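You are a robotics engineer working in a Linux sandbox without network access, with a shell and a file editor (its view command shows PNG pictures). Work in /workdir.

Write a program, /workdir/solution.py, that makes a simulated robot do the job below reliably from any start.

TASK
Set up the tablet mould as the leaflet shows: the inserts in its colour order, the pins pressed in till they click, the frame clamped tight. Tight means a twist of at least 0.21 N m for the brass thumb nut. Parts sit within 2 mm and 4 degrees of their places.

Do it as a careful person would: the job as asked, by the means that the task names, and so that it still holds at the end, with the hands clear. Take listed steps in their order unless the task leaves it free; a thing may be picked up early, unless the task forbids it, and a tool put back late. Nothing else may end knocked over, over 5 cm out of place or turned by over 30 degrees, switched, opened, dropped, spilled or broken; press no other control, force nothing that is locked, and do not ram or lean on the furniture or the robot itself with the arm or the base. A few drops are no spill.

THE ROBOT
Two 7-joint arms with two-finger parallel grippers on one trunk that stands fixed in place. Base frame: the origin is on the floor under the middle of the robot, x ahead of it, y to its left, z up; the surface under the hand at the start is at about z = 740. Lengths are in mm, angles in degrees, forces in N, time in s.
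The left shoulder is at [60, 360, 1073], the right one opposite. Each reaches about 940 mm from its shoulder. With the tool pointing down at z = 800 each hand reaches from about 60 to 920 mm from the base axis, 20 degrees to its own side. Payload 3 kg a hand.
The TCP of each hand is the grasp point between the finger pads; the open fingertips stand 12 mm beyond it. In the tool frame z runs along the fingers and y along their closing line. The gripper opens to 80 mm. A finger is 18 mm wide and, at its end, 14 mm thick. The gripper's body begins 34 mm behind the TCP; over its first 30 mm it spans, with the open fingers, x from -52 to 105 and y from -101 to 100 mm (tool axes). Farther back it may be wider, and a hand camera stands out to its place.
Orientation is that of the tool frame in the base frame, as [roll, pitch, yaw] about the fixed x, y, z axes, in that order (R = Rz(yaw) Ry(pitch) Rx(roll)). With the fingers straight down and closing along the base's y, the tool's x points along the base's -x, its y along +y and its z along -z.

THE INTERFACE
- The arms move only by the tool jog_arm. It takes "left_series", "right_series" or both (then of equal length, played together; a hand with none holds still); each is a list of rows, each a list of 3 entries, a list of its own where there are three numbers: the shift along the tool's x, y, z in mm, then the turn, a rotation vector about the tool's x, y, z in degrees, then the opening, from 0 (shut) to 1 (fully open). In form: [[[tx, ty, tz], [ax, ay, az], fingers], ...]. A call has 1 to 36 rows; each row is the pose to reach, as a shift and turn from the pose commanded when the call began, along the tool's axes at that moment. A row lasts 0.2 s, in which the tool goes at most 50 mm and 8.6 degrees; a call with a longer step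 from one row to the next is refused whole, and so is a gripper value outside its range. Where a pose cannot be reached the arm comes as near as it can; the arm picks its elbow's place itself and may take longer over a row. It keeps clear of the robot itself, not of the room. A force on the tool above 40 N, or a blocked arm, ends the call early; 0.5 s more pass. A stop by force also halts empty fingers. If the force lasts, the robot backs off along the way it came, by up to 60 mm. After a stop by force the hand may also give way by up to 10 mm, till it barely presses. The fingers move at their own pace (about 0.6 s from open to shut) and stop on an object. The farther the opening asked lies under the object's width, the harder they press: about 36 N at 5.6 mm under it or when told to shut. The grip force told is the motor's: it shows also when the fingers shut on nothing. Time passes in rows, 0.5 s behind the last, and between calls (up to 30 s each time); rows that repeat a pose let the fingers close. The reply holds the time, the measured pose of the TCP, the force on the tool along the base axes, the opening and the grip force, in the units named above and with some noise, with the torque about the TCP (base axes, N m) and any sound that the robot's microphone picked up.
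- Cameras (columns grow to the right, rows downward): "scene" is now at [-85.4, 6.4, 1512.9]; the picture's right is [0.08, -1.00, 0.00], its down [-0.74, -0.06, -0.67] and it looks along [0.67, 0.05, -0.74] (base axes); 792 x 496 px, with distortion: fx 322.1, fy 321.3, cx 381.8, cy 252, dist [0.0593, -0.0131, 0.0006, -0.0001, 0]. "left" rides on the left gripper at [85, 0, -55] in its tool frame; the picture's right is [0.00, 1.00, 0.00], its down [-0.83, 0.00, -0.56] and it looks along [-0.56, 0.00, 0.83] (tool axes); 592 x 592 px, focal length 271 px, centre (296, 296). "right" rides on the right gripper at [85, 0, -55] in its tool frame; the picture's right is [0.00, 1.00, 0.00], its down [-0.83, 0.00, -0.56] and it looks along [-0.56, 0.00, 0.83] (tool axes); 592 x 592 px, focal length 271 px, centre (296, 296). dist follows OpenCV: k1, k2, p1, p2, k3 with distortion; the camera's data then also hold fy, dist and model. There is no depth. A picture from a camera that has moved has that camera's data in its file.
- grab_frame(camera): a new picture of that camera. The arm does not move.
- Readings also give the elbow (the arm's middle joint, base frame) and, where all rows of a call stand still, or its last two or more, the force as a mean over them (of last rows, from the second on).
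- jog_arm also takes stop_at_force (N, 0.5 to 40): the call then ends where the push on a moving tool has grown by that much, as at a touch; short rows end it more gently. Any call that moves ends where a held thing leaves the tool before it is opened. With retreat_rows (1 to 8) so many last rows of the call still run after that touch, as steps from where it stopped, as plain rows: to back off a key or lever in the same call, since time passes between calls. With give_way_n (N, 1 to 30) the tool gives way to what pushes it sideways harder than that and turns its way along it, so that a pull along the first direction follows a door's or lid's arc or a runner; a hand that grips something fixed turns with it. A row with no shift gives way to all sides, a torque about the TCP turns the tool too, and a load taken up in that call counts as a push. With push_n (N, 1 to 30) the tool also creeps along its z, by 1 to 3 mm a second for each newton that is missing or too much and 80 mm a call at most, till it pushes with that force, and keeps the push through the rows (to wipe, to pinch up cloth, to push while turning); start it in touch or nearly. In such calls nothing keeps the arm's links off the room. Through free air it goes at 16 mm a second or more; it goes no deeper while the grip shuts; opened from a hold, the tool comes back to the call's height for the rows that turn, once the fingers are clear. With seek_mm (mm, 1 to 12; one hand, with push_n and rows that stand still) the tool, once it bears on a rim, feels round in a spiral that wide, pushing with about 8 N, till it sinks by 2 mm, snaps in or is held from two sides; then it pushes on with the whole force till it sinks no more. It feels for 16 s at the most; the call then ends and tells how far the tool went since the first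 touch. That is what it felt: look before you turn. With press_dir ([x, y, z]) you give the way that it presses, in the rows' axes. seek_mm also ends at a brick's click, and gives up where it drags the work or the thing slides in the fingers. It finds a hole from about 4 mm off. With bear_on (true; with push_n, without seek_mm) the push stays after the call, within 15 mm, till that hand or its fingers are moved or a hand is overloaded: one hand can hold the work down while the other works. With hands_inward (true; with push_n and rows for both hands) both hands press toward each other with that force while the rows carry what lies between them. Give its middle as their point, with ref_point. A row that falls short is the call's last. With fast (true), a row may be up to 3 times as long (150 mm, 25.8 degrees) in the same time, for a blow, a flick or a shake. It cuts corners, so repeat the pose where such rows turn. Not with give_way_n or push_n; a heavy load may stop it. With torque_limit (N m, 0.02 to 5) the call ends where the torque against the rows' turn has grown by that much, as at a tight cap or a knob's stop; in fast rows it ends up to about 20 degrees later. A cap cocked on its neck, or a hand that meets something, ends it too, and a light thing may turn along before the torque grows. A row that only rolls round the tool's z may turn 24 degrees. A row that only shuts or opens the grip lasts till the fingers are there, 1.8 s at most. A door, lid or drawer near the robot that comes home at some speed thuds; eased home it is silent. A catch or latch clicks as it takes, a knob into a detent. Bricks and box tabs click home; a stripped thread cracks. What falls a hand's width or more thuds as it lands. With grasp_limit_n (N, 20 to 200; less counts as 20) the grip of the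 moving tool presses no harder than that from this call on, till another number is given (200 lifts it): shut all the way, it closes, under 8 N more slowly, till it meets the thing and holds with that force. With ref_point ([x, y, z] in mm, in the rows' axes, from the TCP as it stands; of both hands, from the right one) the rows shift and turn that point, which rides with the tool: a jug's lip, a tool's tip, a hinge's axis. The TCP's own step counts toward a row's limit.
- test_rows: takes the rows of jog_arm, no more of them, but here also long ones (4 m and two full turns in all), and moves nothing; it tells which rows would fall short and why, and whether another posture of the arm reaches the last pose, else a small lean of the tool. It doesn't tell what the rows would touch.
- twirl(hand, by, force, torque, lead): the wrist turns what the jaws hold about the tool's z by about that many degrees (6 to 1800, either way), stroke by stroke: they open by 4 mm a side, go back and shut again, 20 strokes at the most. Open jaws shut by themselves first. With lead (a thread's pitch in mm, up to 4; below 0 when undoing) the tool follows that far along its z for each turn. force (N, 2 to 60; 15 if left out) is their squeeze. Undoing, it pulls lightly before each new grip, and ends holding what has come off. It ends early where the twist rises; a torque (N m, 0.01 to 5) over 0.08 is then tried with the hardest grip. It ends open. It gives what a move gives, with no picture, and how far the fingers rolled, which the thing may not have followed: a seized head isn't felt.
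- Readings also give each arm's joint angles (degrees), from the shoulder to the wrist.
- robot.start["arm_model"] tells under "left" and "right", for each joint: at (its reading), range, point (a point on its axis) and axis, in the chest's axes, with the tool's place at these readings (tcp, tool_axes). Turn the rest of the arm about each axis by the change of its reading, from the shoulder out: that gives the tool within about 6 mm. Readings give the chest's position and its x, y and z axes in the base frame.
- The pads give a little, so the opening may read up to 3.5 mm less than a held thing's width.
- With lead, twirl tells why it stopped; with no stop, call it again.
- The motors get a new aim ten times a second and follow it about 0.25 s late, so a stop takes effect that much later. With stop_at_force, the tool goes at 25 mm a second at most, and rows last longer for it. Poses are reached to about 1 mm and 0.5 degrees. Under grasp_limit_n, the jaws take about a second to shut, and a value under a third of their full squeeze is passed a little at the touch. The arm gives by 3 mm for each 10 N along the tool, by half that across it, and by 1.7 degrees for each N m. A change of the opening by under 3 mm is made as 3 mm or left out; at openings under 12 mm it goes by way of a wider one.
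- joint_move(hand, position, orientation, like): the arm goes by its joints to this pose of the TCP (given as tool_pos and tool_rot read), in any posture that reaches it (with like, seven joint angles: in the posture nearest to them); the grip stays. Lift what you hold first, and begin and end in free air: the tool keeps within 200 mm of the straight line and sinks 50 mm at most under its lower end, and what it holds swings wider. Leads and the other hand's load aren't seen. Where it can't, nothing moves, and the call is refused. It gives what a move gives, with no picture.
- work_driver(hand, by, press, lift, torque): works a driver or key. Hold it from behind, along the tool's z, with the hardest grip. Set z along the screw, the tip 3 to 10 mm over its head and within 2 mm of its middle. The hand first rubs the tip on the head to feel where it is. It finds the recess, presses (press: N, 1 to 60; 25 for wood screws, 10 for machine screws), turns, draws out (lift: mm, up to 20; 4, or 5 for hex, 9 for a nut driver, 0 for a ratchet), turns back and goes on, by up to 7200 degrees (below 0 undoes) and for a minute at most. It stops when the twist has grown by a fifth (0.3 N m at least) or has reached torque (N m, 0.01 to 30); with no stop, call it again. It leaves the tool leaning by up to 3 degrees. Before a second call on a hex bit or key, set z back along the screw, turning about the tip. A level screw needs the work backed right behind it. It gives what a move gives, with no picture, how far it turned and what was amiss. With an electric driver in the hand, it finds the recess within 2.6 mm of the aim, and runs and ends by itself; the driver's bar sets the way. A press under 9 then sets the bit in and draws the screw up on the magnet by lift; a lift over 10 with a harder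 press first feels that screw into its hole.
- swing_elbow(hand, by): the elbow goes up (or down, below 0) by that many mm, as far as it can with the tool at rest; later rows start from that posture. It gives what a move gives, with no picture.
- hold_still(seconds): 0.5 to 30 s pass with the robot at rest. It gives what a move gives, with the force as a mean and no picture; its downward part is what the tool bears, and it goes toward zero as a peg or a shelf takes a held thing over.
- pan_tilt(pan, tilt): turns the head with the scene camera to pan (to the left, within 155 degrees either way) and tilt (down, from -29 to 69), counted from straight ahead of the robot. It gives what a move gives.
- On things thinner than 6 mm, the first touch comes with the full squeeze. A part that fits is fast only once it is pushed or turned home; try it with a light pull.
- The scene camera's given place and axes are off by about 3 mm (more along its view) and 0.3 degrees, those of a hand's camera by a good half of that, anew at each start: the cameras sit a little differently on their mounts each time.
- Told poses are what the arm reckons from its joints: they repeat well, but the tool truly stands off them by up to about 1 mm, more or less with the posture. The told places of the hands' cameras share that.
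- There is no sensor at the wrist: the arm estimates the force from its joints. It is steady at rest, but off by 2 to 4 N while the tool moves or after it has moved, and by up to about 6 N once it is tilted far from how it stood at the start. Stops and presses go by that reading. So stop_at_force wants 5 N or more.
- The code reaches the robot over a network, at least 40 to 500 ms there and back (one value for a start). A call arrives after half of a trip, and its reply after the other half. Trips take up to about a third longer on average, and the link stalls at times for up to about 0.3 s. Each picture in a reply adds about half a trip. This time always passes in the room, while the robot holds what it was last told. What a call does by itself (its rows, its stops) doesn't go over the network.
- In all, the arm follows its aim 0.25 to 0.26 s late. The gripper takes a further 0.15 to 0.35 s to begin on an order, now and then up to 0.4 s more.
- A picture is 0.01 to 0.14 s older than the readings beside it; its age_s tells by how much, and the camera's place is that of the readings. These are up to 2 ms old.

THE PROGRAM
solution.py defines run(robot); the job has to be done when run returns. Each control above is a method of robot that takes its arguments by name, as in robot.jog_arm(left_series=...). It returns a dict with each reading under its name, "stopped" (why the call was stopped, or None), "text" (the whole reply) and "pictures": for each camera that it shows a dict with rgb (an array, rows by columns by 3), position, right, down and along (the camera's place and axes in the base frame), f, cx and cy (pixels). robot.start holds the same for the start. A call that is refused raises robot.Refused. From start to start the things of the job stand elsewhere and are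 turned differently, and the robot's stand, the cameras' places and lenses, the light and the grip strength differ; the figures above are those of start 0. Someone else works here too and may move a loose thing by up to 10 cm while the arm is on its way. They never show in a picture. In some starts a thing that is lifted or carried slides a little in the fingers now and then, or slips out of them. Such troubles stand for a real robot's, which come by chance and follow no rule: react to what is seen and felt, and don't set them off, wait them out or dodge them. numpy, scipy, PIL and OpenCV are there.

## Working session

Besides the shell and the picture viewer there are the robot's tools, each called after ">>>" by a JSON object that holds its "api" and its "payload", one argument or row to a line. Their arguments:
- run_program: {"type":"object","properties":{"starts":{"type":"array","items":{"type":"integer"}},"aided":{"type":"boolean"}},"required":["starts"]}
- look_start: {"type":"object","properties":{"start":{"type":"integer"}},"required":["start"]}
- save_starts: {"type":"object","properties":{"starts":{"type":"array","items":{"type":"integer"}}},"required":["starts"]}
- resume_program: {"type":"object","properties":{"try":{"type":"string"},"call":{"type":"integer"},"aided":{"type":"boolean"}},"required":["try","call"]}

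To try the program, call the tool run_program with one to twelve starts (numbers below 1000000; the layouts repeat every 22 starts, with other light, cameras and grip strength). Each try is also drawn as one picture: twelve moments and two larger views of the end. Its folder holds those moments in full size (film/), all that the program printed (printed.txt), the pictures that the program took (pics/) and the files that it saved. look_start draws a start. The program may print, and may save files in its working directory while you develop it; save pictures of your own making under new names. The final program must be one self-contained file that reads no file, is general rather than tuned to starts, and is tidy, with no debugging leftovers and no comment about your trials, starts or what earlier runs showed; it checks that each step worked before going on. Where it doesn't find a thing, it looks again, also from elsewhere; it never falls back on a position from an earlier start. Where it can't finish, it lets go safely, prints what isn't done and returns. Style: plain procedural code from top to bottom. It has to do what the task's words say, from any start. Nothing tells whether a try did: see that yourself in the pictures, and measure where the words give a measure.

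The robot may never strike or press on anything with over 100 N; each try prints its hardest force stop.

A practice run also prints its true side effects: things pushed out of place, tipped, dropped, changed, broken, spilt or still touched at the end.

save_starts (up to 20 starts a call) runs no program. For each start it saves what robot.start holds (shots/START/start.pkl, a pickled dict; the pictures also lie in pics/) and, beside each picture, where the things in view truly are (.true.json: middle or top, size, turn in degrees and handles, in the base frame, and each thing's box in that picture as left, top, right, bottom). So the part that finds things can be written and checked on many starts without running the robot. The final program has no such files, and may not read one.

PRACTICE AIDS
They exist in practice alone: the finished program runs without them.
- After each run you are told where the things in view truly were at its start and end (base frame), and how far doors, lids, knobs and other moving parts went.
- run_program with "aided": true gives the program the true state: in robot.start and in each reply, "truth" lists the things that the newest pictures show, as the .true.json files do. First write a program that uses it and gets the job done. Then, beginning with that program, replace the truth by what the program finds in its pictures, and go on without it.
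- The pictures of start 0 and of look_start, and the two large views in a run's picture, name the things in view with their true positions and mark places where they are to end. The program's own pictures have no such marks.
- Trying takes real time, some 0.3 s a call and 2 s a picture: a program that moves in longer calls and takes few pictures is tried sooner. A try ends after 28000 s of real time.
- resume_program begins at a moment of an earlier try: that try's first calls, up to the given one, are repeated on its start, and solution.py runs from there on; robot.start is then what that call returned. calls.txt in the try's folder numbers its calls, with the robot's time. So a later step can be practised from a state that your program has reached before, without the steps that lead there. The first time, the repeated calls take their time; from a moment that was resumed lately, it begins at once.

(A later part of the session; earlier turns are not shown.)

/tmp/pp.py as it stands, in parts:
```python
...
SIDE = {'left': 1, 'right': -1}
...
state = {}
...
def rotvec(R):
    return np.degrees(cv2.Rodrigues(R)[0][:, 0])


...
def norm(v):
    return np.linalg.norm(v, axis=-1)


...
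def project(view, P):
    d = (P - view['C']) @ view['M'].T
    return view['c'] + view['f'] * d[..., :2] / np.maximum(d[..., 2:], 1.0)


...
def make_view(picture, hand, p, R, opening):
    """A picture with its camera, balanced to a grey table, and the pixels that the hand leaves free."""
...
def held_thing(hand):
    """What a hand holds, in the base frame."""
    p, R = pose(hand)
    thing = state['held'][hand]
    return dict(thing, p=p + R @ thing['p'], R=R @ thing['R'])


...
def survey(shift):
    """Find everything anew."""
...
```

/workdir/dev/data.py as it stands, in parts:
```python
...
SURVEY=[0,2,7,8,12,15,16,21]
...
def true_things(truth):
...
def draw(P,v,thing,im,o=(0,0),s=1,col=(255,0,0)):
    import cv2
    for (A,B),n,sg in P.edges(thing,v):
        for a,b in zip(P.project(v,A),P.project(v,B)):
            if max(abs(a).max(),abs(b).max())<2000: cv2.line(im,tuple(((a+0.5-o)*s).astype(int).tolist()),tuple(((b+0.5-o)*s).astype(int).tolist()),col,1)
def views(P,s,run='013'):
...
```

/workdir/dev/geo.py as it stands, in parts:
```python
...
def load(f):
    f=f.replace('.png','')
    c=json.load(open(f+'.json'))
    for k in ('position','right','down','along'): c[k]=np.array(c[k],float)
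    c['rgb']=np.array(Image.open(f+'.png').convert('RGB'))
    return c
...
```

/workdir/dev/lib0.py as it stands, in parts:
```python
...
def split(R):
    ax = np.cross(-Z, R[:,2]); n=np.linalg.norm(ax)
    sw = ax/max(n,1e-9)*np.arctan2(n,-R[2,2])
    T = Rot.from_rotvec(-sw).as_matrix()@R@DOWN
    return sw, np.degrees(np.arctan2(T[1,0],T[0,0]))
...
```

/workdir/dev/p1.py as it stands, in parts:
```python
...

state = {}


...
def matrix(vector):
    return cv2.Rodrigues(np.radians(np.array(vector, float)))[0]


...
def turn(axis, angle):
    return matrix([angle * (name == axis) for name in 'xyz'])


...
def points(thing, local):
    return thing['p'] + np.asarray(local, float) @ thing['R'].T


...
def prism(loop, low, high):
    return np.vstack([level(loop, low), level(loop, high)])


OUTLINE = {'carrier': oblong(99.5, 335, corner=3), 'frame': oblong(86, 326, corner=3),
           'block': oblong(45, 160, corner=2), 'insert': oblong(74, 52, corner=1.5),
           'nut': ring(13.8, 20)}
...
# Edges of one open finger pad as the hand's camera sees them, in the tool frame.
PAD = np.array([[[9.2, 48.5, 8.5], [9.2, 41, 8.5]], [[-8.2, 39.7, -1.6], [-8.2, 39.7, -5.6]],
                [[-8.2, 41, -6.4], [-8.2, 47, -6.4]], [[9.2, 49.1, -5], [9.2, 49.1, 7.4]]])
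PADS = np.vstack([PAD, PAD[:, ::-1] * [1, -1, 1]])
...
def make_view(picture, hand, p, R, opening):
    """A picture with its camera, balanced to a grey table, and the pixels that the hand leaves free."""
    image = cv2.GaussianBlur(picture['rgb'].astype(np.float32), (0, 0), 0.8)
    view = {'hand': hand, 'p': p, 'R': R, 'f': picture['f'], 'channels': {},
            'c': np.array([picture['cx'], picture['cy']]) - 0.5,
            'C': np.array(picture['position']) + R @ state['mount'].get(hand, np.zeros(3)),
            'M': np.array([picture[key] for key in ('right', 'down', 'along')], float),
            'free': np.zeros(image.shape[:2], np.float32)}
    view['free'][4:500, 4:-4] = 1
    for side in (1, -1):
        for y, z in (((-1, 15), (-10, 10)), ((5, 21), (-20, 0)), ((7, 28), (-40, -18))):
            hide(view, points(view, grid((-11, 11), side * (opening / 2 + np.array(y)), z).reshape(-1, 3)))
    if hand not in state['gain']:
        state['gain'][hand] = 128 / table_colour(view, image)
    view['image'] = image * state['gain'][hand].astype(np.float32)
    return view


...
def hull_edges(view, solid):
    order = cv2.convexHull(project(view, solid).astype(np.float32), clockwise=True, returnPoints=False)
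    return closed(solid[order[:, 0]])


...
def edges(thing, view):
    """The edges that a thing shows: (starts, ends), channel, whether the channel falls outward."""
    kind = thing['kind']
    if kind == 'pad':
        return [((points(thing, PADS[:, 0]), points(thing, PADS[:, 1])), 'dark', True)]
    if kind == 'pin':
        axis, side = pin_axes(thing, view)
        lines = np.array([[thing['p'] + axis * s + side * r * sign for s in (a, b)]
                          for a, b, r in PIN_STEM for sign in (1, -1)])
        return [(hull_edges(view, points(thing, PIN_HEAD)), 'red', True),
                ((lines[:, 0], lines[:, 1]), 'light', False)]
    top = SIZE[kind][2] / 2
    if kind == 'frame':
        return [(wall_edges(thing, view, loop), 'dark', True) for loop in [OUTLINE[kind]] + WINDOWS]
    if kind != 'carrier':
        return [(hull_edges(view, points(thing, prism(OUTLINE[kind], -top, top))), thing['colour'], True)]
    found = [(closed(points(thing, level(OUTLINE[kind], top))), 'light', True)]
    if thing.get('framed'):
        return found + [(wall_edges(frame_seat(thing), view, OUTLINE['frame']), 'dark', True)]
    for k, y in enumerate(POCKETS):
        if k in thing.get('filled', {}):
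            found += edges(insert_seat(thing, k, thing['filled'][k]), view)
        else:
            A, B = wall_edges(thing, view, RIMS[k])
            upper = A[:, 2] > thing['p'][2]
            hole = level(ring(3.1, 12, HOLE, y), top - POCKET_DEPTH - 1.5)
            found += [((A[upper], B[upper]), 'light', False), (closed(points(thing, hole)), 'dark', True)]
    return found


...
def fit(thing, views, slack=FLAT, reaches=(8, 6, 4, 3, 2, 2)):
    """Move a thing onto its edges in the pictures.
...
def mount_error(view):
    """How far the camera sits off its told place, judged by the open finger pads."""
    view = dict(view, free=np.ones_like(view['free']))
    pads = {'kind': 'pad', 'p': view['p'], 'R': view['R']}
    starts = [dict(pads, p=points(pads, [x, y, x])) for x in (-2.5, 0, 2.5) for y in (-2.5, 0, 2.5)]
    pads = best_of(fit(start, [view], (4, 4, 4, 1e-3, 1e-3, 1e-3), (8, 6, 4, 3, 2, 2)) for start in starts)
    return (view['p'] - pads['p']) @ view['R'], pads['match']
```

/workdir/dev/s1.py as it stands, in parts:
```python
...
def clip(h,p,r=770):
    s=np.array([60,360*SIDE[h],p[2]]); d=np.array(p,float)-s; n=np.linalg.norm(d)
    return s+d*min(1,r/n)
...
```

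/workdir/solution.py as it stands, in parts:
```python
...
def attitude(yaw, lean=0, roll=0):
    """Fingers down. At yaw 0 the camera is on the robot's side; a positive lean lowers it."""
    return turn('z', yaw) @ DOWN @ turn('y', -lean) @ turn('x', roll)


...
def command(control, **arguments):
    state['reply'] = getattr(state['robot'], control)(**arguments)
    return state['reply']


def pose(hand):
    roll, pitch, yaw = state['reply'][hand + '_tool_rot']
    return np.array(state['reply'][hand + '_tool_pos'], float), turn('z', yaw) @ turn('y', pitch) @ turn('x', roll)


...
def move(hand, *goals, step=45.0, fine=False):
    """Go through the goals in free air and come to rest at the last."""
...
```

```bash
cd /workdir; head -130 runs/014_start0/log.txt | cut -c1-210
```

```text
   0    0.0  survey ((0, 0, 0),)
   1    1.6    . jog l 5 [ 429.7  419.6 1009.8] y0.0 t15.0 F [ 0.6 -0.1  1.3] w 80.0    
   2    3.2    . jog r 5 [ 429.6 -120.4 1009.6] y-0.1 t15.1 F [ 0.3 -1.1 -1.3] w 80.0    
   3    3.2    pic left
   4    3.2    pic right
   5    5.4    . jog r 7 [ 471.  -369.9 1009.8] y0.0 t14.9 F [ 1.7 -0.9 -1.4] w 80.0    
   6    7.6    . jog l 8 [ 449.4  130.  1010.3] y0.0 t14.9 F [0.5 0.6 0.7] w 80.0    
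   7    7.6    pic left
   8    7.6    pic right
   8    7.6  = survey {'left': array([ 3.3,  0.2, -3.3]), 'right': array([0.4, 0.7, 1.5])}
        carrier[671.3   8.3 750.7] h0 s0 m0.76 ERR[-2.7  0.3 -0.3] dy0.3 tilt0
        block[ 570.2 -284.5  749.9] h-0 s-0 m0.93 ERR[ 0.2  0.5 -0.1] dy-0.2 tilt0
        frame[565.1  -3.9 745.5] h-0 s0 m0.81 ERR[0.1 1.1 0.5] dy-0.0 tilt0
        insert[688.3 248.4 749.1] h112 s0 m0.94 ERR[1.3 1.4 0.1] dy-0.0 tilt0
        insert[537.  347.9 749. ] h89 s-0 m0.97 ERR[1.  0.9 0. ] dy-0.1 tilt0
        insert[594.9 235.1 749.2] h5 s-0 m0.89 ERR[1.9 2.1 0.2] dy1.0 tilt0
        insert[742.  349.2 749.1] h-26 s0 m0.87 ERR[2.  2.2 0.1] dy0.2 tilt0
        nut[ 755.1 -268.8  748. ] h-0 s-0 m0.76 ERR[ 0.1  0.2 -0. ]
        nut[779.9 -97.6 748. ] h0 s-0 m0.65 ERR[-0.1  0.4 -0. ]
        pin[508.6 -48.2 751.8] h-1 s8 m0.94 ERR[-0.4  0.8  0.8] tilt98
        pin[ 684.8 -367.7  746.7] h-91 s-8 m0.90 ERR[-0.2  0.3  0.7] tilt84
        pin[486.8  34.2 749.6] h-71 s-5 m0.87 ERR[-1.2  0.2  3.6] tilt84
        pin[ 837.6 -211.3  746.6] h73 s2 m0.78 ERR[1.6 1.7 0.6] tilt84 cpu8.1
   9   17.3  . jog r 5 [ 400.3 -500.3  939.5] y0.4 t0.2 F [-0.4 -1.4 -0.4] w 80.0    
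  10   19.3  . jog l 7 [561.5 -52.1 930.6] y0.0 t30.0 F [-0.7  0.  -0.3] w 80.0    
  11   19.3  pic left
  11   19.3  = read_order ('pink', 'blue', 'green', 'purple') cpu0.2
  12   21.0  . jog l 4 [561.   38.3 909.5] y-0.0 t30.1 F [-0.6 -0.6  0.5] w 80.0    
  13   21.0  pic left
  13   21.0  = read_order ('pink', 'blue', 'green', 'purple') cpu0.2
  13   21.0  set_insert (0, 'pink')
  13   21.0    close_look ('left', 'insert[688.3 248.4 749.1] h112 s0 m0.94 ERR[1.3 1.4 0.1] dy-0.0 tilt0')
  14   23.4      . jog l 7 [702.  256.2 860.7] y29.7 t0.1 F [0.3 0.1 1.2] w 80.0    
  15   23.4      pic left
  16   26.1      . jog l 10 [699.8 238.3 860.2] y-39.9 t0.3 F [ 0.6 -0.2  2.1] w 80.0    
  17   26.1      pic left
  17   26.1      = hole_lead 0.72 cpu0.0
  17   26.1    = close_look insert[686.7 246.9 749.3] h112 s0 m0.91 ERR[-0.3 -0.1  0.3] dy0.0 tilt0 cpu0.2
  18   26.1    = choose left [686.6 246.9 761.3] cost 3.0 st (0, 0, 9) op 68 tilt 7 yaw -68 direct cpu0.0
  18   26.1    take 
  19   28.2      . jog l 6 [686.3 246.9 816. ] y-68.0 t6.9 F [2.1 0.5 1.3] w 68.0    
  20   28.2      pic left
  21   29.7      . jog l 4 [688.6 245.8 783.5] y-67.9 t6.9 F [ 1.8 -0.1  0.7] w 68.0    
  22   30.7      . jog l 2 [687.5 244.8 783.5] y-68.0 t7.1 F [ 2.  -0.6 -0.1] w 68.0    
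  23   31.6      . jog l 2 [688.7 244.9 782.4] y-68.4 t6.9 F [1.  0.5 1.1] w 68.0    
  24   33.8      . jog l 8 [688.4 245.1 762. ] y-68.0 t7.1 F [0.9 1.1 1.7] w 68.0 {'stop_at_force': 10}   
  25   35.7      . jog l 1 [688.4 245.2 762.2] y-68.0 t7.1 F [0.9 1.  1.4] w 43.9    
  26   37.1      . jog l 4 [688.1 245.2 772.6] y-67.9 t6.9 F [0.8 0.1 0.9] w 43.9    
  27   39.0      . jog l 4 [687.4 245.5 831.5] y-68.0 t6.9 F [0.5 0.3 0.4] w 44.3    
  27   39.0    line_up 
  28   43.2      . jog l 18 [670.8 110.3 825.9] y-179.5 t7.0 F [ 1.7 -0.7  1.2] w 44.3    
  29   44.2      . jog l 2 [670.8 110.2 826.2] y-179.5 t7.0 F [ 1.7 -0.9  1.1] w 44.3    
  30   44.2      pic left
  30   44.2      = measure_hold ('insert[671.2 110.5 813.5] h0 s-0 m0.74 ERR[-1.8 -0.5  0.5] dy0.3 tilt0', array([ 1.9, -0.4, 12.5])) cpu0.1
  30   44.2      = locate (np.True_, 'carrier[673.1   4.6 751. ] h0 s0 m0.76 ERR[-0.9 -3.4  0. ] dy0.1 tilt0', '0.90') cpu0.0
  30   44.2    = line_up [672.6 106.2 775.7] cpu0.2
  31   45.8    . jog l 4 [672.8 106.5 786.3] y-180.0 t6.9 F [ 0.7 -1.1  1.8] w 44.3    
  32   46.8    . jog l 2 [672.8 106.4 786.1] y180.0 t7.0 F [ 0.9 -1.3  1.1] w 44.3    
  33   47.8    . jog l 2 [672.1 106.  787.4] y-179.5 t6.5 F [ 1.9 -1.6  1.1] w 44.3    
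  34   49.9    . jog l 8 [671.1 106.1 778.3] y-179.7 t6.3 F [-6.7  1.9 13.5] w 44.5 {'push_n': 14}   
  35   50.9    . jog l 2 [671.  106.  778.3] y-179.7 t6.3 F [-4.9  0.9  9.4] w 44.3    
  36   52.7    . jog l 1 [670.9 106.3 778.6] y-179.7 t6.3 F [ 1.4 -1.2  2.4] w 54.1    
  36   52.7    press_on 
  37   53.7      . jog l 2 [672.3 105.6 797.8] y-179.7 t6.3 F [ 1.2 -1.2  1.1] w 54.3    
  38   54.6      . jog l 2 [670.7 107.2 800.8] y-179.7 t6.3 F [ 1.1 -0.2  1. ] w 54.3    
  39   55.6      . jog l 2 [672.9 105.9 800.9] y-179.1 t6.8 F [ 0.6 -1.   1.8] w 40.3    
  40   56.4      . jog l 1 [672.9 105.9 801. ] y-179.1 t6.8 F [ 0.6 -0.9  1.9] w 40.3    
  41   59.7      . jog l 14 [673.4 105.5 784. ] y-179.2 t6.7 F [-2.9  1.7 18.8] w 40.1 {'push_n': 18}   
  42   60.7      . jog l 2 [673.5 105.6 784.4] y-179.2 t6.8 F [-0.6  0.1 12.8] w 40.1    
  43   61.9      . jog l 3 [672.1 106.1 824.5] y-179.2 t7.2 F [ 1.4 -0.3  0.2] w 40.3    
  44   62.8      . jog l 2 [674.1 105.5 830.4] y-179.2 t6.7 F [ 1.1 -0.6  1.5] w 40.3    
  44   62.8    = press_on (np.float64(-0.9781887062052874), '') cpu0.0
  45   67.4    . jog l 20 [685.   97.6 860.3] y-36.5 t0.2 F [ 0.3 -0.2  1.8] w 80.0    
  46   67.4    pic left
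  47   69.7    . jog l 8 [688.1 110.  860.2] y13.8 t0.3 F [ 0.6 -0.5  1.1] w 80.0    
  48   69.7    pic left
  48   69.7    = inspect insert[673.3 109.1 763.9] h-0 s-1 m0.87 ERR[-0.7  0.1  0.9] dy-0.2 tilt0 cpu0.2
  48   69.7    = locate (np.True_, 'carrier[673.6   7.8 751. ] h-0 s0 m0.76 ERR[-0.4 -0.2  0. ] dy-0.0 tilt0', '0.82') cpu0.0
  48   69.7    = hole_lead 0.65 cpu0.0
  48   69.7  set_insert (1, 'blue')
  48   69.7    close_look ('left', 'insert[537.  347.9 749. ] h89 s-0 m0.97 ERR[1.  0.9 0. ] dy-0.1 tilt0')
  49   72.2      . jog l 8 [548.7 356.  860.6] y34.3 t0.5 F [1.1 0.6 1.4] w 80.0    
  50   72.2      pic left
  51   75.0      . jog l 10 [549.3 339.3 860.3] y-35.6 t0.1 F [1.1 0.2 1.2] w 80.0    
  52   75.0      pic left
  52   75.0      = hole_lead -0.74 cpu0.0
  52   75.0    = close_look insert[537.5 347.  749.3] h-91 s-0 m0.81 ERR[ 1.5 -0.   0.3] dy0.2 tilt0 cpu0.2
  53   75.0    = choose left [537.5 347.  760.3] cost 1.2 st (0, 0, 9) op 68 tilt 0 yaw -91 direct cpu0.0
  53   75.0    take 
  54   77.6      . jog l 9 [537.4 346.7 815.8] y-91.0 t0.1 F [ 1.1 -0.6  0.8] w 68.0    
  55   77.6      pic left
  56   79.1      . jog l 4 [537.2 345.6 781.2] y-90.9 t0.1 F [ 1.8 -0.1  1.1] w 68.0    
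  57   80.1      . jog l 2 [537.9 344.7 782.6] y-90.4 t0.1 F [1.6 0.2 0.8] w 68.0    
  58   81.1      . jog l 2 [537.9 344.6 782.6] y-90.9 t0.1 F [1.4 0.1 0.3] w 68.0    
  59   83.2      . jog l 8 [537.6 345.6 760.1] y-90.8 t0.3 F [ 2.3 -0.2  2.9] w 68.0 {'stop_at_force': 10}   
  60   84.7      . jog l 1 [537.5 345.6 760.3] y-90.8 t0.3 F [ 2.1 -0.5  2.8] w 44.5    
  61   86.4      . jog l 5 [537.3 344.4 772.6] y-90.9 t0.2 F [1.  0.2 0.6] w 44.5    
  62   87.8      . jog l 4 [536.7 345.3 829.5] y-90.8 t0.2 F [1.1 0.  0.1] w 44.5    
  62   87.8    line_up 
  63   91.5      . jog l 15 [673.4  41.2 825.8] y0.1 t0.3 F [ 0.3 -0.1  0.3] w 44.5    
  64   92.4      . jog l 2 [672.9  41.9 823.9] y0.0 t0.7 F [0.4 0.2 0.3] w 44.5    
  65   92.4      pic left
  65   92.4      = measure_hold ('insert[678.5  42.1 802.5] h-0 s7 m0.89 ERR[ 6.5  0.1 -7.5] dy-0.2 tilt1', array([-5.5, -0.1, 21.4])) cpu0.1
  65   92.4      = locate (np.True_, 'carrier[672.9   8.1 751. ] h0 s0 m0.76 ERR[-1.1  0.1  0. ] dy0.1 tilt0', '0.72') cpu0.6
  66   94.3      . jog l 2 [669.2  42.1 834.6] y-0.1 t6.5 F [ 1.5 -0.1  0.2] w 44.5    
  67   94.3      pic left
  67   94.3      = measure_hold ('insert[672.2  41.9 813.3] h-0 s1 m0.89 ERR[ 6.2 -0.1 -7.7] dy-0.3 tilt7', array([-5.4, -0.1, 20.8])) cpu0.1
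  67   94.3      = locate (np.True_, 'carrier[673.2   8.2 751. ] h-0 s0 m0.76 ERR[-0.8  0.2  0. ] dy-0.0 tilt0', '0.81') cpu0.0
  67   94.3    = line_up [670.5  42.3 784.3] cpu1.0
  68   96.0    . jog l 4 [670.6  42.1 794.8] y0.3 t7.6 F [ 1.1 -0.3  1.2] w 44.5    
  69   96.9    . jog l 2 [670.5  42.2 795.7] y0.3 t7.1 F [ 1.7 -0.9  1. ] w 44.5    
  70   97.9    . jog l 2 [670.8  42.8 795. ] y0.3 t7.4 F [ 1.8 -0.1  0.8] w 44.5    
  71  100.0    . jog l 8 [670.6  42.  779.4] y0.4 t6.9 F [-3.8  1.7 12. ] w 44.6 {'push_n': 14}   
  72  101.0    . jog l 2 [671.   41.8 779.5] y0.4 t7.0 F [-1.6  1.3  7.6] w 44.6    
  73  102.8    . jog l 1 [671.1  41.6 779.8] y0.4 t6.9 F [ 1.3 -0.6  1.6] w 54.3    
  73  102.8    press_on 
  74  103.8      . jog l 2 [670.8  42.6 798.1] y0.4 t7.4 F [ 2.2 -1.1  1.6] w 54.3    
  75  104.8      . jog l 2 [671.   41.7 801. ] y0.4 t6.9 F [1.8 0.2 0.2] w 54.3    
  76  105.7      . jog l 2 [672.8  41.8 800.7] y-0.2 t7.5 F [ 1.  -0.2  1.3] w 40.5    
  77  106.5      . jog l 1 [672.9  41.9 800.8] y-0.2 t7.4 F [ 0.8 -0.2  1.3] w 40.5    
  78  109.8      . jog l 14 [673.6  41.5 785.8] y-0.2 t7.1 F [-5.9  3.5 18. ] w 40.5 {'push_n': 18}   
  79  110.8      . jog l 2 [673.6  41.5 786.3] y-0.2 t7.1 F [ 0.   1.1 10.8] w 40.5    
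  80  112.0      . jog l 3 [672.9  42.1 825.8] y-0.1 t7.4 F [ 0.8 -0.3  0.7] w 40.5    
  81  112.9      . jog l 2 [673.6  40.9 829.8] y-0.2 t6.9 F [ 1.4 -0.7  0.8] w 40.5    
  81  112.9    = press_on (np.float64(0.7506889975375088), '') cpu0.0
  82  114.9    . jog l 7 [685.1  33.6 859.9] y-38.7 t0.2 F [ 1.4 -0.8  1.4] w 80.0    
  83  114.9    pic left
  84  117.2    . jog l 8 [688.3  45.2 859.9] y11.4 t0.2 F [ 1.5 -0.1  1.3] w 80.0    
  85  117.2    pic left
  85  117.2    = inspect insert[668.4  41.6 766.2] h0 s-6 m0.90 ERR[ 0.4 -0.4  0.2] dy0.2 tilt5 cpu0.2
```

```bash
cd /workdir; cat > dev/rep.py <<'E'
import sys,os,glob,pickle,time; sys.path.insert(0,'/workdir/dev')
os.system('cat /workdir/dev/p[1-5].py > /tmp/pp.py'); sys.path.insert(0,'/tmp')
from data import *; import pp; from pp import *
np.set_printoptions(precision=1,suppress=True,linewidth=190)
def looks(run):
    d=f'/workdir/runs/{run}/'; L=pickle.load(open(d+'looks.pkl','rb'))
    F=[f for f in sorted(glob.glob(d+'pics/*.png'),key=lambda f:int(os.path.basename(f).split('_')[0])) if not os.path.basename(f).startswith('000')]
    for m,f in zip(L,F): m['file']=f
    return {m['n']:m for m in L}
def view(m):
    state.update(m['state']); state['reply']=m['reply']; state.setdefault('tried',[])
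    v=make_view(dict(m,rgb=np.array(Image.open(m['file']).convert('RGB'))),m['cam'],*m['tool'],m['opening'])
    v['truth']=true_things(m['truth'] or []); return v
def pic(v,things=(),S=1.5,mask=False):
    im=np.clip(v['image']*(0.5+0.5*v['free'][...,None] if mask else 1),0,255).astype(np.uint8); im=cv2.resize(im,None,fx=S,fy=S,interpolation=cv2.INTER_CUBIC)
    for t,c in zip(things,[(0,255,0),(255,255,0),(255,0,255),(0,255,255)]*9): draw(pp,v,t,im,(0,0),S,c)
    return im
def crop(v,t,things,r=45,S=300):
    c=project(v,t['p']); rad=v['f']*r/((t['p']-v['C'])@v['M'][2]); o=c-rad; s=S/(2*rad)
    im=cv2.warpAffine(np.clip(v['image'],0,255).astype(np.uint8),np.array([[s,0,-(o[0]-.5)*s-.5],[0,s,-(o[1]-.5)*s-.5]]),(S,S),flags=cv2.INTER_CUBIC)
    for u,c in zip(things,[(0,255,0),(255,255,0),(255,0,255),(0,255,255)]*9): draw(pp,v,u,im,o,s,c)
    return im
def save(ims,cols=None):
    cols=cols or len(ims); ims=list(ims)+[ims[0]*0]*(-len(ims)%cols)
    Image.fromarray(np.vstack([np.hstack(ims[i:i+cols]) for i in range(0,len(ims),cols)])).save('/workdir/a.png')
def truth(v,t):
    c=[u for u in v['truth'] if u['kind']==t['kind'] and u['colour']==t['colour']]
    return min(c,key=lambda u:norm(u['p']-t['p'])) if c else None
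E
cat > /tmp/t2.py <<'E'
exec(open('/workdir/dev/rep.py').read())
L=looks('014_start0'); ims=[]
for n in (30,65):
    v=view(L[n]); print(L[n]['file']); t=held_thing('left'); ims.append(pic(v,[t,state['carrier']],1.2))
save(ims)
E
python3 /tmp/t2.py
```

```text
/workdir/runs/014_start0/pics/036_left.png
/workdir/runs/014_start0/pics/079_left.png
```

View /workdir/a.png

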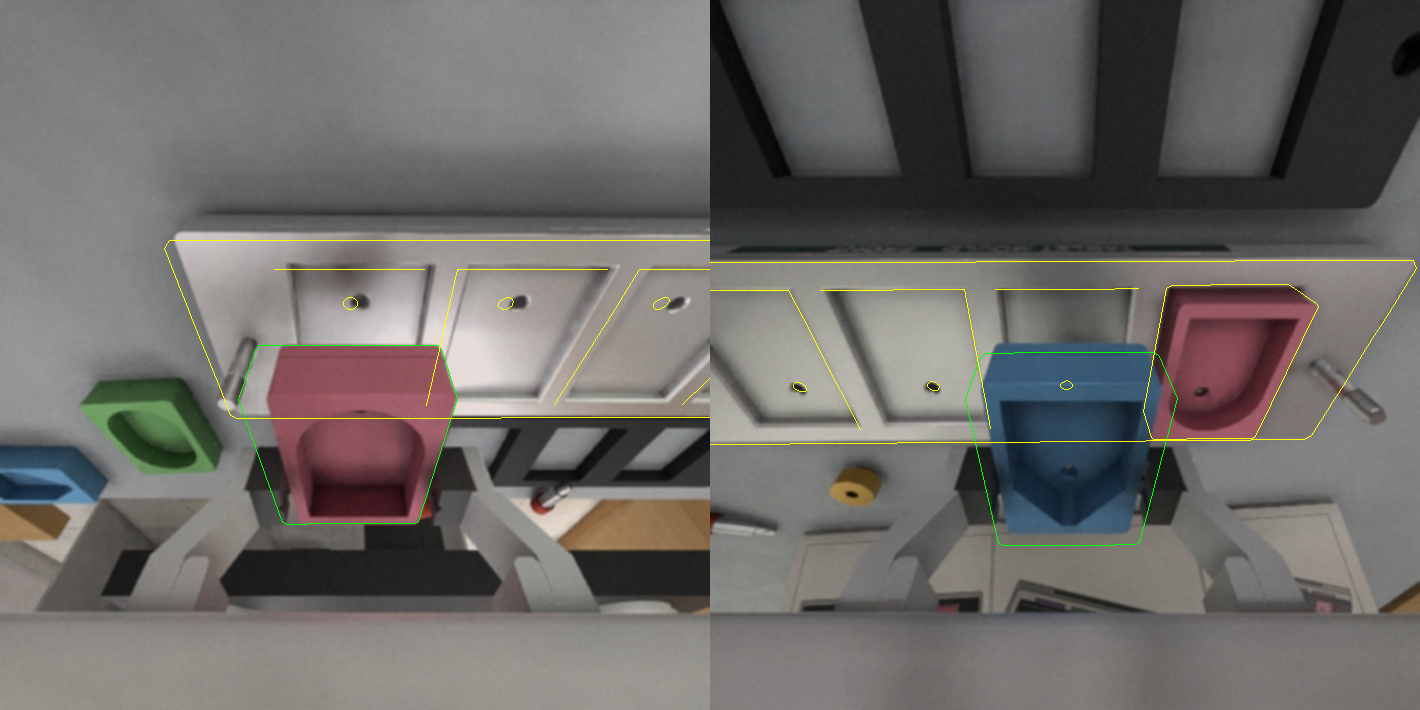

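```bash
cd /workdir; cat > /tmp/t2.py <<'E'
exec(open('/workdir/dev/rep.py').read())
np.set_printoptions(precision=3,suppress=True)
L=looks('014_start0')
for n in list(L)[:16]:
    m=L[n]; p,R=m['tool']; print(n,os.path.basename(m['file']),(np.array(m['position'])-p)@R, np.array(m['right'])@R, np.array(m['along'])@R, m.get('age_s'), m['cx'], m['reply'][m['cam']+'_tool_rot'], [ (h['p']) for h in m['state']['held'].values()])
E
python3 /tmp/t2.py; sed -n 25,40p runs/014_start0/calls.txt
```

```text
3 003_left.png [ 85.085  -1.7   -55.132] [ 0.     1.    -0.001] [-0.562  0.001  0.827] 0.054 296.0 [180.0, 14.9, -180.0] []
4 004_right.png [ 83.719   0.238 -55.942] [-0.     1.    -0.001] [-0.561  0.001  0.828] 0.045 296.0 [-179.8, 15.1, 179.9] []
7 008_left.png [ 85.304  -1.304 -55.089] [-0.  1. -0.] [-0.562 -0.     0.828] 0.052 296.0 [179.9, 14.9, -180.0] []
8 009_right.png [ 84.035   0.13  -55.749] [-0.     1.    -0.002] [-0.561  0.001  0.828] 0.033 296.0 [179.9, 15.0, 179.9] []
11 013_left.png [ 85.115  -1.7   -55.377] [-0.002  1.     0.001] [-0.562 -0.002  0.827] 0.022 296.0 [-180.0, 30.0, -180.0] []
13 015_left.png [ 84.809  -1.996 -55.285] [-0.002  1.    -0.   ] [-0.561 -0.001  0.828] 0.024 296.0 [-179.9, 30.1, -180.0] []
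15 018_left.png [ 86.154  -1.38  -55.298] [-0.001  1.    -0.002] [-0.562  0.001  0.827] 0.043 296.0 [-179.9, 0.0, -150.3] []
17 020_left.png [ 83.97   -1.438 -55.055] [-0.001  1.    -0.001] [-0.562 -0.     0.827] 0.026 296.0 [179.7, 0.1, 140.1] []
20 023_left.png [ 83.446  -0.829 -55.021] [-0.     1.    -0.001] [-0.561  0.     0.828] 0.048 296.0 [-179.8, 6.9, 112.0] []
30 036_left.png [ 84.58    1.681 -55.312] [-0.001  1.     0.001] [-0.563 -0.001  0.827] 0.026 296.0 [179.7, 7.0, 0.5] [array([ 1.669, -0.051, 12.81 ])]
46 056_left.png [ 84.221  -1.659 -55.197] [-0.     1.    -0.001] [-0.562  0.001  0.827] 0.049 296.0 [179.9, 0.2, 143.5] []
48 058_left.png [ 85.585  -1.564 -55.296] [-0.     1.    -0.002] [-0.562  0.002  0.827] 0.051 296.0 [-179.8, -0.2, -166.2] []
50 060_left.png [ 85.831  -0.816 -55.606] [-0.002  1.    -0.001] [-0.562  0.     0.827] 0.037 296.0 [179.7, 0.4, -145.7] []
52 063_left.png [ 84.069  -1.374 -55.398] [ 0.  1. -0.] [-0.561  0.     0.828] 0.03 296.0 [-179.9, 0.0, 144.4] []
55 066_left.png [ 83.508  -0.354 -55.099] [0.001 1.    0.001] [-0.561 -0.     0.828] 0.023 296.0 [-179.9, 0.0, 89.0] []
65 079_left.png [ 85.313  -1.824 -54.97 ] [-0.     1.    -0.001] [-0.562  0.001  0.827] 0.04 296.0 [179.4, 0.3, 180.0] [array([-0.612, -0.048, 10.967])]
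25 35.7 s jog_arm
26 37.1 s jog_arm
27 39.0 s jog_arm
28 43.2 s jog_arm
29 44.2 s jog_arm
30 44.2 s grab_frame
31 45.8 s jog_arm
32 46.8 s jog_arm
33 47.8 s jog_arm
34 49.9 s jog_arm
35 50.9 s jog_arm
36 52.7 s jog_arm
37 53.7 s jog_arm
38 54.6 s jog_arm
39 55.6 s jog_arm
40 56.4 s jog_arm
```

```bash
cd /workdir; cat > /tmp/t2.py <<'E'
exec(open('/workdir/dev/rep.py').read())
np.set_printoptions(precision=2,suppress=True)
def reg(ms):
    A=np.vstack([np.hstack([m['tool'][1],np.eye(3)]) for m in ms]); y=np.concatenate([np.array(m['position'])-m['tool'][0] for m in ms])
    x=np.linalg.lstsq(A,y,rcond=None)[0]; 
    M=np.mean([np.array([m[k] for k in('right','down','along')])@m['tool'][1] for m in ms],0)
    M0=np.array([[0,1,0],[-.8275,0,-.5615],[-.5615,0,.8275]])
    return x[:3],x[3:],np.std(A@x-y),rotvec(M0.T@M),ms[0]['f'],ms[0]['cx'],ms[0]['cy']
for s in SURVEY:
    ms=survey_(s) if 0 else __import__('data').survey(s)
    for h in SIDE: print(s,h[0],*reg([m for m in ms if m['cam']==h]))
for r in (0,3,17,19):
    print(r,*reg([m for m in looks(f'014_start{r}').values() if m['cam']=='left']))
E
python3 /tmp/t2.py
```

```text
0 l [ 85.06   0.18 -54.74] [-0.31 -2.02  0.51] 0.12827516731078703 [ 0.07  0.   -0.01] 271.2 296.0 296.0
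0 r [ 84.88  -0.21 -57.84] [ 0.47  0.31 -1.76] 0.16980041629682865 [ 0.07  0.05 -0.02] 271.2 296.0 296.0
2 l [ 84.87  -0.21 -55.69] [-0.58  1.64 -0.49] 0.13027436801176245 [ 0.01  0.01 -0.06] 271.2 296.0 296.0
2 r [ 85.08   0.07 -55.54] [-0.47 -0.5   0.54] 0.1413815103435633 [ 0.03  0.01 -0.08] 271.2 296.0 296.0
7 l [ 85.21   0.08 -54.47] [0.91 0.79 0.6 ] 0.14085496615697649 [0.04 0.15 0.01] 271.2 296.0 296.0
7 r [ 84.93   0.25 -55.28] [-0.54 -0.13  0.59] 0.1612403112443577 [-0.01  0.15  0.03] 271.2 296.0 296.0
8 l [ 84.97   0.05 -55.16] [-1.23  1.15  0.19] 0.2405025685488513 [-0.06  0.15 -0.09] 271.2 296.0 296.0
8 r [ 85.09  -0.07 -55.26] [-0.2  -0.6   0.81] 0.2104547765635468 [-0.09  0.1  -0.09] 271.2 296.0 296.0
12 l [ 85.08   0.19 -55.18] [0.42 1.06 0.11] 0.1500360787234277 [-0.02  0.14 -0.07] 271.2 296.0 296.0
12 r [ 84.93  -0.01 -57.75] [-0.76 -0.03 -1.9 ] 0.18192750431431695 [-0.05  0.14 -0.06] 271.2 296.0 296.0
15 l [ 85.04  -0.03 -54.93] [ 0.97 -0.8   0.18] 0.13359175989697344 [-0.01  0.07 -0.07] 271.2 296.0 296.0
15 r [ 84.95   0.   -54.98] [0.1  0.53 0.69] 0.13875365822083832 [ 0.01  0.06 -0.06] 271.2 296.0 296.0
16 l [ 85.21   0.06 -54.58] [0.52 1.6  0.49] 0.16471604405089305 [-0.04  0.02 -0.03] 271.2 296.0 296.0
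16 r [ 85.01   0.13 -56.96] [-0.65 -0.32 -0.78] 0.13237852164268854 [-0.    0.   -0.01] 271.2 296.0 296.0
21 l [ 84.99   0.06 -54.73] [-1.72  0.7   0.45] 0.12486833231132148 [ 0.03 -0.    0.03] 271.2 296.0 296.0
21 r [ 84.87  -0.03 -56.13] [-0.22 -0.71 -0.05] 0.17599736004420766 [0.07 0.01 0.02] 271.2 296.0 296.0
0 [ 84.99   0.06 -54.58] [-0.29 -1.71  0.61] 0.1787300457687936 [ 0.04  0.01 -0.04] 271.2 296.0 296.0
3 [ 84.99  -0.03 -54.71] [ 1.51 -0.69  0.45] 0.17347735758579974 [-0.03  0.11  0.02] 271.2 296.0 296.0
17 [ 85.09  -0.09 -55.07] [-0.96  0.47  0.02] 0.1847213739622376 [-0.03  0.07 -0.05] 271.2 296.0 296.0
19 [ 85.12  -0.01 -55.08] [-0.57 -1.57  0.14] 0.22303288067076232 [0.02 0.09 0.04] 271.2 296.0 296.0
```

```bash
cd /workdir; python3 - <<'E'
s=open('dev/p1.py').read()
s=s.replace("""            'C': np.array(picture['position']) + R @ state['mount'].get(hand, np.zeros(3)),
            'M': np.array([picture[key] for key in ('right', 'down', 'along')], float),
""","""            'C': p + R @ (CAMERA + state['mount'].get(hand, 0)),
            'M': (R @ turn('y', -CAMERA_PITCH) @ turn('z', 90)).T,
""")
s=s.replace("""state = {}
""","""# The camera on a hand, in the tool frame.
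CAMERA = np.array([85.0, 0.0, -55.0])
CAMERA_PITCH = 34.15

state = {}
""")
open('dev/p1.py','w').write(s)
E
cat > /tmp/t2.py <<'E'
exec(open('/workdir/dev/rep.py').read())
from scipy.optimize import least_squares
np.set_printoptions(precision=2,suppress=True)
print((turn('y', -CAMERA_PITCH) @ turn('z', 90)).T)
import data
for s in SURVEY:
    vs=views(pp,s); E={'left':[],'right':[]}
    for v in vs:
        for t in v['truth']:
            if t['kind'] in('insert','nut','block','frame') and norm(t['p']-v['C'])<520:
                f=fit(t,[v],(50,50,.01,.01,.01,50 if t['kind']!='nut' else .01))
                if f['match']>0.7: E[v['hand']].append((v,t,f))
    for h in SIDE:
        def res(x):
            o=[]
            for v,t,f in E[h]:
                w=dict(v,C=v['C']+v['R']@x[:3],M=v['M']@(v['R']@matrix(x[3:])@v['R'].T).T)
                o.append((project(w,t['p'])-project(v,f['p']))*norm(t['p']-v['C'])/271/(0.5+norm(t['p']-v['C'])/600))
            return np.append(np.ravel(o),x[:3]*0.3)
        r=least_squares(res,np.zeros(6),loss='soft_l1')
        near=[(f['p']-t['p'])[:2]@v['R'][:2,:2] for v,t,f in E[h] if norm(t['p']-v['C'])<260]
        print(s,h[0],len(E[h]),'mount',state['mount'][h],'extra',r.x,'rms',np.std(res(np.zeros(6))).round(2),np.std(r.fun).round(2),'near',len(near),np.mean(near,0),np.std(near,0))
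E
python3 /tmp/t2.py
```

```text
[[ 0.    1.    0.  ]
 [-0.83  0.   -0.56]
 [-0.56  0.    0.83]]
0 l 26 mount [ 3.58 -1.38 -3.4 ] extra [ 0.15 -0.31  0.75 -0.01 -0.01 -0.12] rms 1.02 0.81 near 7 [-0.39  0.14] [0.36 0.29]
0 r 18 mount [-0.45  0.93  0.72] extra [-0.77 -0.53  0.38  0.02  0.15 -0.21] rms 1.14 0.68 near 5 [-0.19  0.07] [0.34 0.44]
2 l 20 mount [ 0.16  0.43 -0.39] extra [ 0.45 -0.7   0.5  -0.09 -0.02 -0.08] rms 0.62 0.45 near 7 [-0.37  0.4 ] [0.49 0.62]
2 r 24 mount [-0.5  -0.98 -0.83] extra [ 0.35 -0.42  1.04 -0.26 -0.05  0.06] rms 1.79 1.16 near 18 [-0.68 -0.93] [0.71 1.87]
7 l 20 mount [ 0.48 -0.08 -2.47] extra [-0.23  0.73  1.08  0.18  0.1   0.03] rms 0.95 0.52 near 8 [-0.35 -0.35] [0.52 0.58]
7 r 19 mount [-2.37 -1.06 -0.24] extra [-0.85 -0.57  0.02 -0.16  0.31  0.01] rms 1.28 0.76 near 10 [-0.26  0.06] [0.17 0.31]
8 l 20 mount [-0.25 -1.65  1.23] extra [-0.44  0.66  0.12  0.01  0.23  0.29] rms 1.06 0.58 near 6 [-0.37 -0.32] [0.4  0.62]
8 r 17 mount [ 0.62 -0.3  -0.89] extra [-0.06 -0.57  0.58 -0.13  0.11 -0.11] rms 1.0 0.62 near 9 [-0.62  0.26] [0.67 0.35]
12 l 24 mount [-1.55 -1.78  2.2 ] extra [-0.57  0.3   0.02  0.08  0.34  0.07] rms 1.06 0.62 near 9 [-0.79  0.07] [0.51 0.53]
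12 r 16 mount [-2.33 -1.35 -0.05] extra [-0.22 -0.78  1.6  -0.35  0.02 -0.13] rms 1.54 0.98 near 7 [-0.23 -0.  ] [0.6  0.28]
15 l 20 mount [ 2.43 -0.51 -1.25] extra [ 0.22  0.45  1.14  0.25 -0.08  0.1 ] rms 1.75 1.45 near 6 [-0.13  0.8 ] [0.35 0.52]
15 r 25 mount [-1.21 -1.74 -2.2 ] extra [ 0.51 -0.09  1.13 -0.08 -0.03 -0.28] rms 2.09 1.23 near 14 [-0.65 -0.89] [0.58 1.8 ]
16 l 18 mount [-0.77 -1.2   1.31] extra [0.46 0.26 0.92 0.11 0.09 0.03] rms 0.81 0.49 near 7 [-1.05  0.37] [0.57 0.64]
16 r 15 mount [-3.51 -1.59  3.08] extra [-0.2   0.21  0.59 -0.12 -0.13  0.19] rms 1.0 0.6 near 8 [ 0.39 -0.44] [0.48 0.35]
21 l 21 mount [-0.39  1.22  0.26] extra [-0.49 -0.16  0.05 -0.04  0.37  0.06] rms 1.0 0.4 near 7 [-0.76 -0.05] [0.27 0.4 ]
21 r 22 mount [ 1.74  0.74 -0.98] extra [-0.    0.3   0.32 -0.04  0.06  0.08] rms 0.64 0.48 near 11 [-0.32 -0.43] [0.21 0.34]
```

```bash
cd /workdir; python3 - <<'E'
s=open('dev/p1.py').read()
s=s.replace("CAMERA_PITCH = 34.15","CAMERA_PITCH = 34.1")
s=s.replace("""PAD = np.array([[[9.2, 48.5, 8.5], [9.2, 41, 8.5]], [[-8.2, 39.7, -1.6], [-8.2, 39.7, -5.6]],
                [[-8.2, 41, -6.4], [-8.2, 47, -6.4]], [[9.2, 49.1, -5], [9.2, 49.1, 7.4]]])""",
"""PAD = np.array([[[9.1, 48.5, 9.1], [9.1, 41, 9.1]], [[-8.3, 39.7, -1], [-8.3, 39.7, -5]],
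                [[-8.3, 41, -5.8], [-8.3, 47, -5.8]], [[9.1, 49.1, -4.4], [9.1, 49.1, 8]]])""")
s=s.replace("""        return [(hull_edges(view, points(thing, prism(OUTLINE[kind], -top, top))), thing['colour'], True)]""",
"""        shape = prism(OUTLINE[kind], -top, top) * thing.get('squash', 1)
        return [(hull_edges(view, points(thing, shape)), thing['colour'], True)]""")
open('dev/p1.py','w').write(s)
E
cat > /tmp/t2.py <<'E'
exec(open('/workdir/dev/rep.py').read())
from scipy.optimize import minimize
ims=[]
def recal(L):
    state['mount']={}; mo={}
    for h in SIDE:
        es=[]
        for m in [m for m in L.values() if m['cam']==h and m['opening']>79][:3]:
            m=dict(m,state=dict(m['state'],mount={})); es.append(mount_error(view(m))[0])
        mo[h]=np.median(es,0)
    for m in L.values(): m['state']['mount']=mo
for r in (0,3,17,19):
    L=looks(f'014_start{r}'); recal(L); last=None
    for n,m in L.items():
        if m['state']['held'] and last!=list(m['state']['held'].values())[0]['colour']:
            v=view(m); t=held_thing('left'); last=t['colour']; T=truth(v,t); w=m['opening']
            ax=0 if t['size']>60 else 1; out=[]
            for d in (-1,0,1,2):
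                for b in (1,1.02,1.04):
                    sq=np.full(3,b,float); sq[ax]=(w+d)/t['size']; f=fit(dict(t,squash=sq),[v],(5,5,5,1,5,1)); out.append((f['match'],d,b,f))
            for mt,d,b,f in sorted(out,key=lambda o:-o[0])[:3]+[out[3]]: print(r,n,w,'%.2f'%mt,d,b,'err',f['p']-T['p'],'prior err',t['p']-T['p'],rotvec(t['R'].T@f['R']))
            ims.append(crop(v,t,[out[3][3]],52,420))
save(ims,3)
E
python3 /tmp/t2.py
```

```text
0 30 44.3 0.99 2 1 err [-2.7 -0.9 -1.6] prior err [-2.1 -0.8  0.3] [-0.7  1.3 -0.1]
0 30 44.3 0.99 1 1 err [-1.7 -0.9 -0.7] prior err [-2.1 -0.8  0.3] [-0.7  0.5  0. ]
0 30 44.3 0.99 2 1.02 err [-3.6 -1.  -2. ] prior err [-2.1 -0.8  0.3] [-0.6  0.6  0. ]
0 30 44.3 0.99 0 1 err [-0.5 -0.9  0.3] prior err [-2.1 -0.8  0.3] [-0.6 -0.3 -0. ]
0 65 44.5 1.00 1 1.02 err [ 1.8  0.1 -1.9] prior err [ 1.6 -0.   2.9] [ 0.2  1.1 -0.2]
0 65 44.5 1.00 2 1 err [ 1.8  0.  -2.4] prior err [ 1.6 -0.   2.9] [ 0.2 -0.7 -0.3]
0 65 44.5 1.00 1 1 err [ 0.8  0.  -1.3] prior err [ 1.6 -0.   2.9] [ 0.2  0.3 -0.2]
0 65 44.5 1.00 0 1 err [-0.1  0.  -0.3] prior err [ 1.6 -0.   2.9] [ 0.2  1.3 -0.2]
3 30 45.5 1.00 2 1.02 err [ 2.5 -0.1 -2.2] prior err [-0.1 -0.1  0.1] [-0.2 -0.5  0.3]
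3 30 45.5 1.00 1 1.02 err [ 1.6 -0.1 -1.3] prior err [-0.1 -0.1  0.1] [-0.2  0.4  0.2]
3 30 45.5 1.00 1 1 err [ 0.7 -0.1 -0.9] prior err [-0.1 -0.1  0.1] [-0.2 -0.4  0.3]
3 30 45.5 1.00 0 1 err [-0.2 -0.2  0.1] prior err [-0.1 -0.1  0.1] [-0.2  0.5  0.2]
17 30 45.9 1.00 0 1 err [-0.4  0.5 -0.3] prior err [-0.9  0.5  0.2] [-0.2  0.6  0.1]
17 30 45.9 1.00 0 1.02 err [ 0.5  0.5 -0.8] prior err [-0.9  0.5  0.2] [-0.1  1.4  0.1]
17 30 45.9 1.00 1 1 err [ 0.5  0.5 -1.3] prior err [-0.9  0.5  0.2] [-0.1 -0.3  0.1]
17 30 45.9 1.00 0 1 err [-0.4  0.5 -0.3] prior err [-0.9  0.5  0.2] [-0.2  0.6  0.1]
19 30 42.8 0.97 0 1.02 err [0.8 0.1 1.9] prior err [1.8 0.1 0.4] [ 0.   0.5 -0.5]
19 30 42.8 0.96 -1 1.02 err [0.6 0.  3.9] prior err [1.8 0.1 0.4] [ 0.   0.5 -0.5]
19 30 42.8 0.96 0 1.04 err [1.6 0.1 1.7] prior err [1.8 0.1 0.4] [ 0.   0.5 -0.5]
19 30 42.8 0.95 0 1 err [0.1 0.1 2. ] prior err [1.8 0.1 0.4] [ 0.   0.6 -0.5]
19 66 43.6 1.00 2 1.02 err [ 2.5 -0.1 -2. ] prior err [ 2.2 -0.   0.5] [ 0.1 -0.6  0.1]
19 66 43.6 1.00 1 1 err [ 0.8 -0.1 -0.6] prior err [ 2.2 -0.   0.5] [ 0.2 -0.5  0.1]
19 66 43.6 1.00 1 1.02 err [ 1.7 -0.1 -1.1] prior err [ 2.2 -0.   0.5] [0.2 0.3 0.2]
19 66 43.6 1.00 0 1 err [-0.  -0.1  0.3] prior err [ 2.2 -0.   0.5] [0.1 0.4 0.2]
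```

View /workdir/a.png

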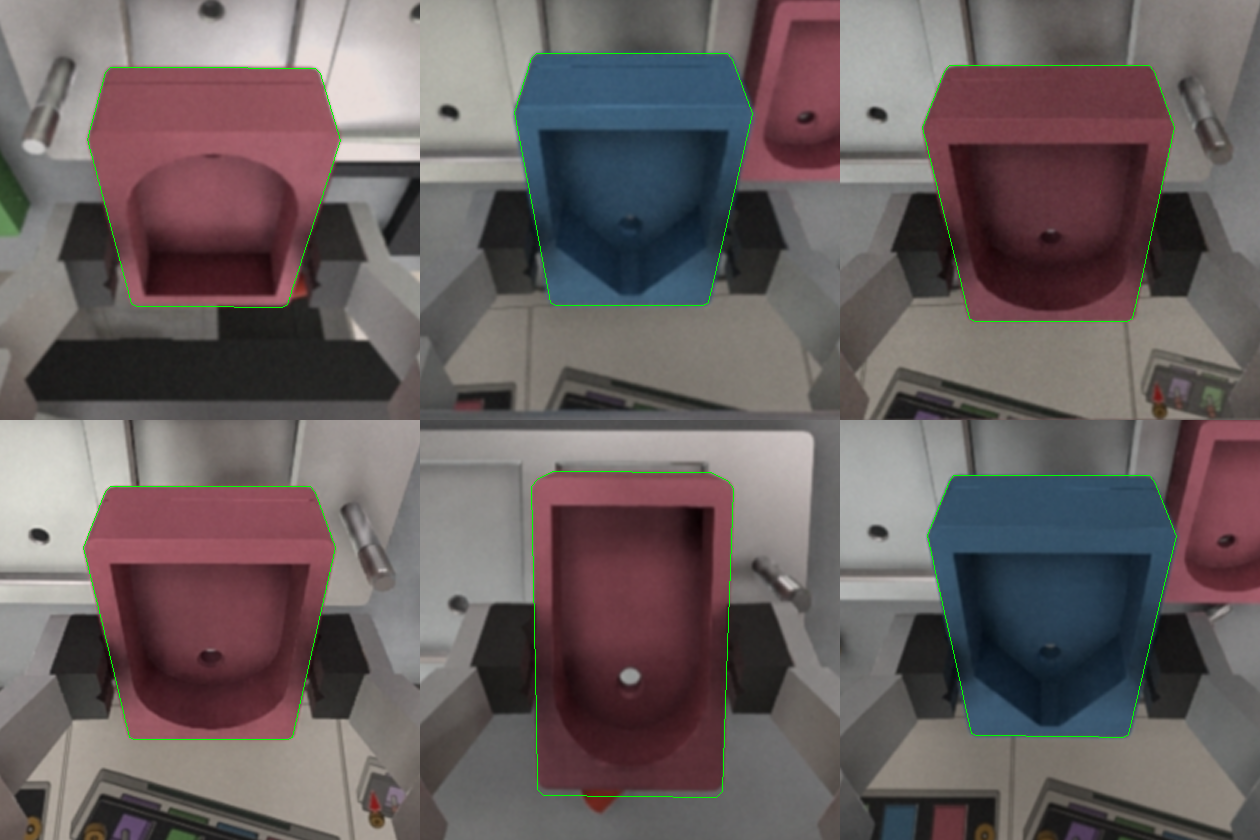

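```bash
cd /workdir; cat > /tmp/x1.py <<'E'
def run(robot):
    state.update(robot=robot, reply=robot.start, opening={'left': 80, 'right': 80})
    h='left'; rng=np.random.default_rng(0)
    move(h,(np.array([660,150,860.]),attitude(0,7)))
    def jog(d,n,hold=1,ang=0,**kw):
        p,R=pose(h); d=np.array(d,float)
        rows=[[((d*min(1,(k+1)/n))@R).tolist(),(np.array([0,0,ang*min(1,(k+1)/n)])@R).tolist(),1] for k in range(n+hold)]
        command('jog_arm',left_series=rows,**kw); q,S=pose(h)
        return np.append(q-p-d,rotvec(S@R.T)-[0,0,ang])
    def stats(tag,E):
        E=np.array(E); print(tag,'rms',np.sqrt((E**2).mean(0)).round(2).tolist(),'sum',E.sum(0).round(1).tolist())
    def rd(m): v=rng.normal(size=3); return v/norm(v)*m
    stats('zero',[jog([0,0,0],1,2) for _ in range(4)])
    for m in (0.3,0.7,1.5,4,20):
        for n,hold in ((1,1),(1,6),(6,1)):
            stats(f'{m} {n} {hold}',[jog(rd(m),n,hold) for _ in range(8)])
    for a in (0.3,1): stats(f'yaw{a}',[jog([0,0,0],1,2,a*s) for s in (1,1,-1,-1,1,-1)])
    move(h,(np.array([660,150,880.]),attitude(0,7)))
    print([jog([0,0,-6],3,1).round(1).tolist()[:3] for _ in range(6)])
    print([jog([0,0,-6],3,1,stop_at_force=10).round(1).tolist()[:3] for _ in range(6)])
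    print(state['reply']['text'][:700])
E
cat dev/p[1-5].py /tmp/x1.py > solution.py
```

```text
(no output)
```

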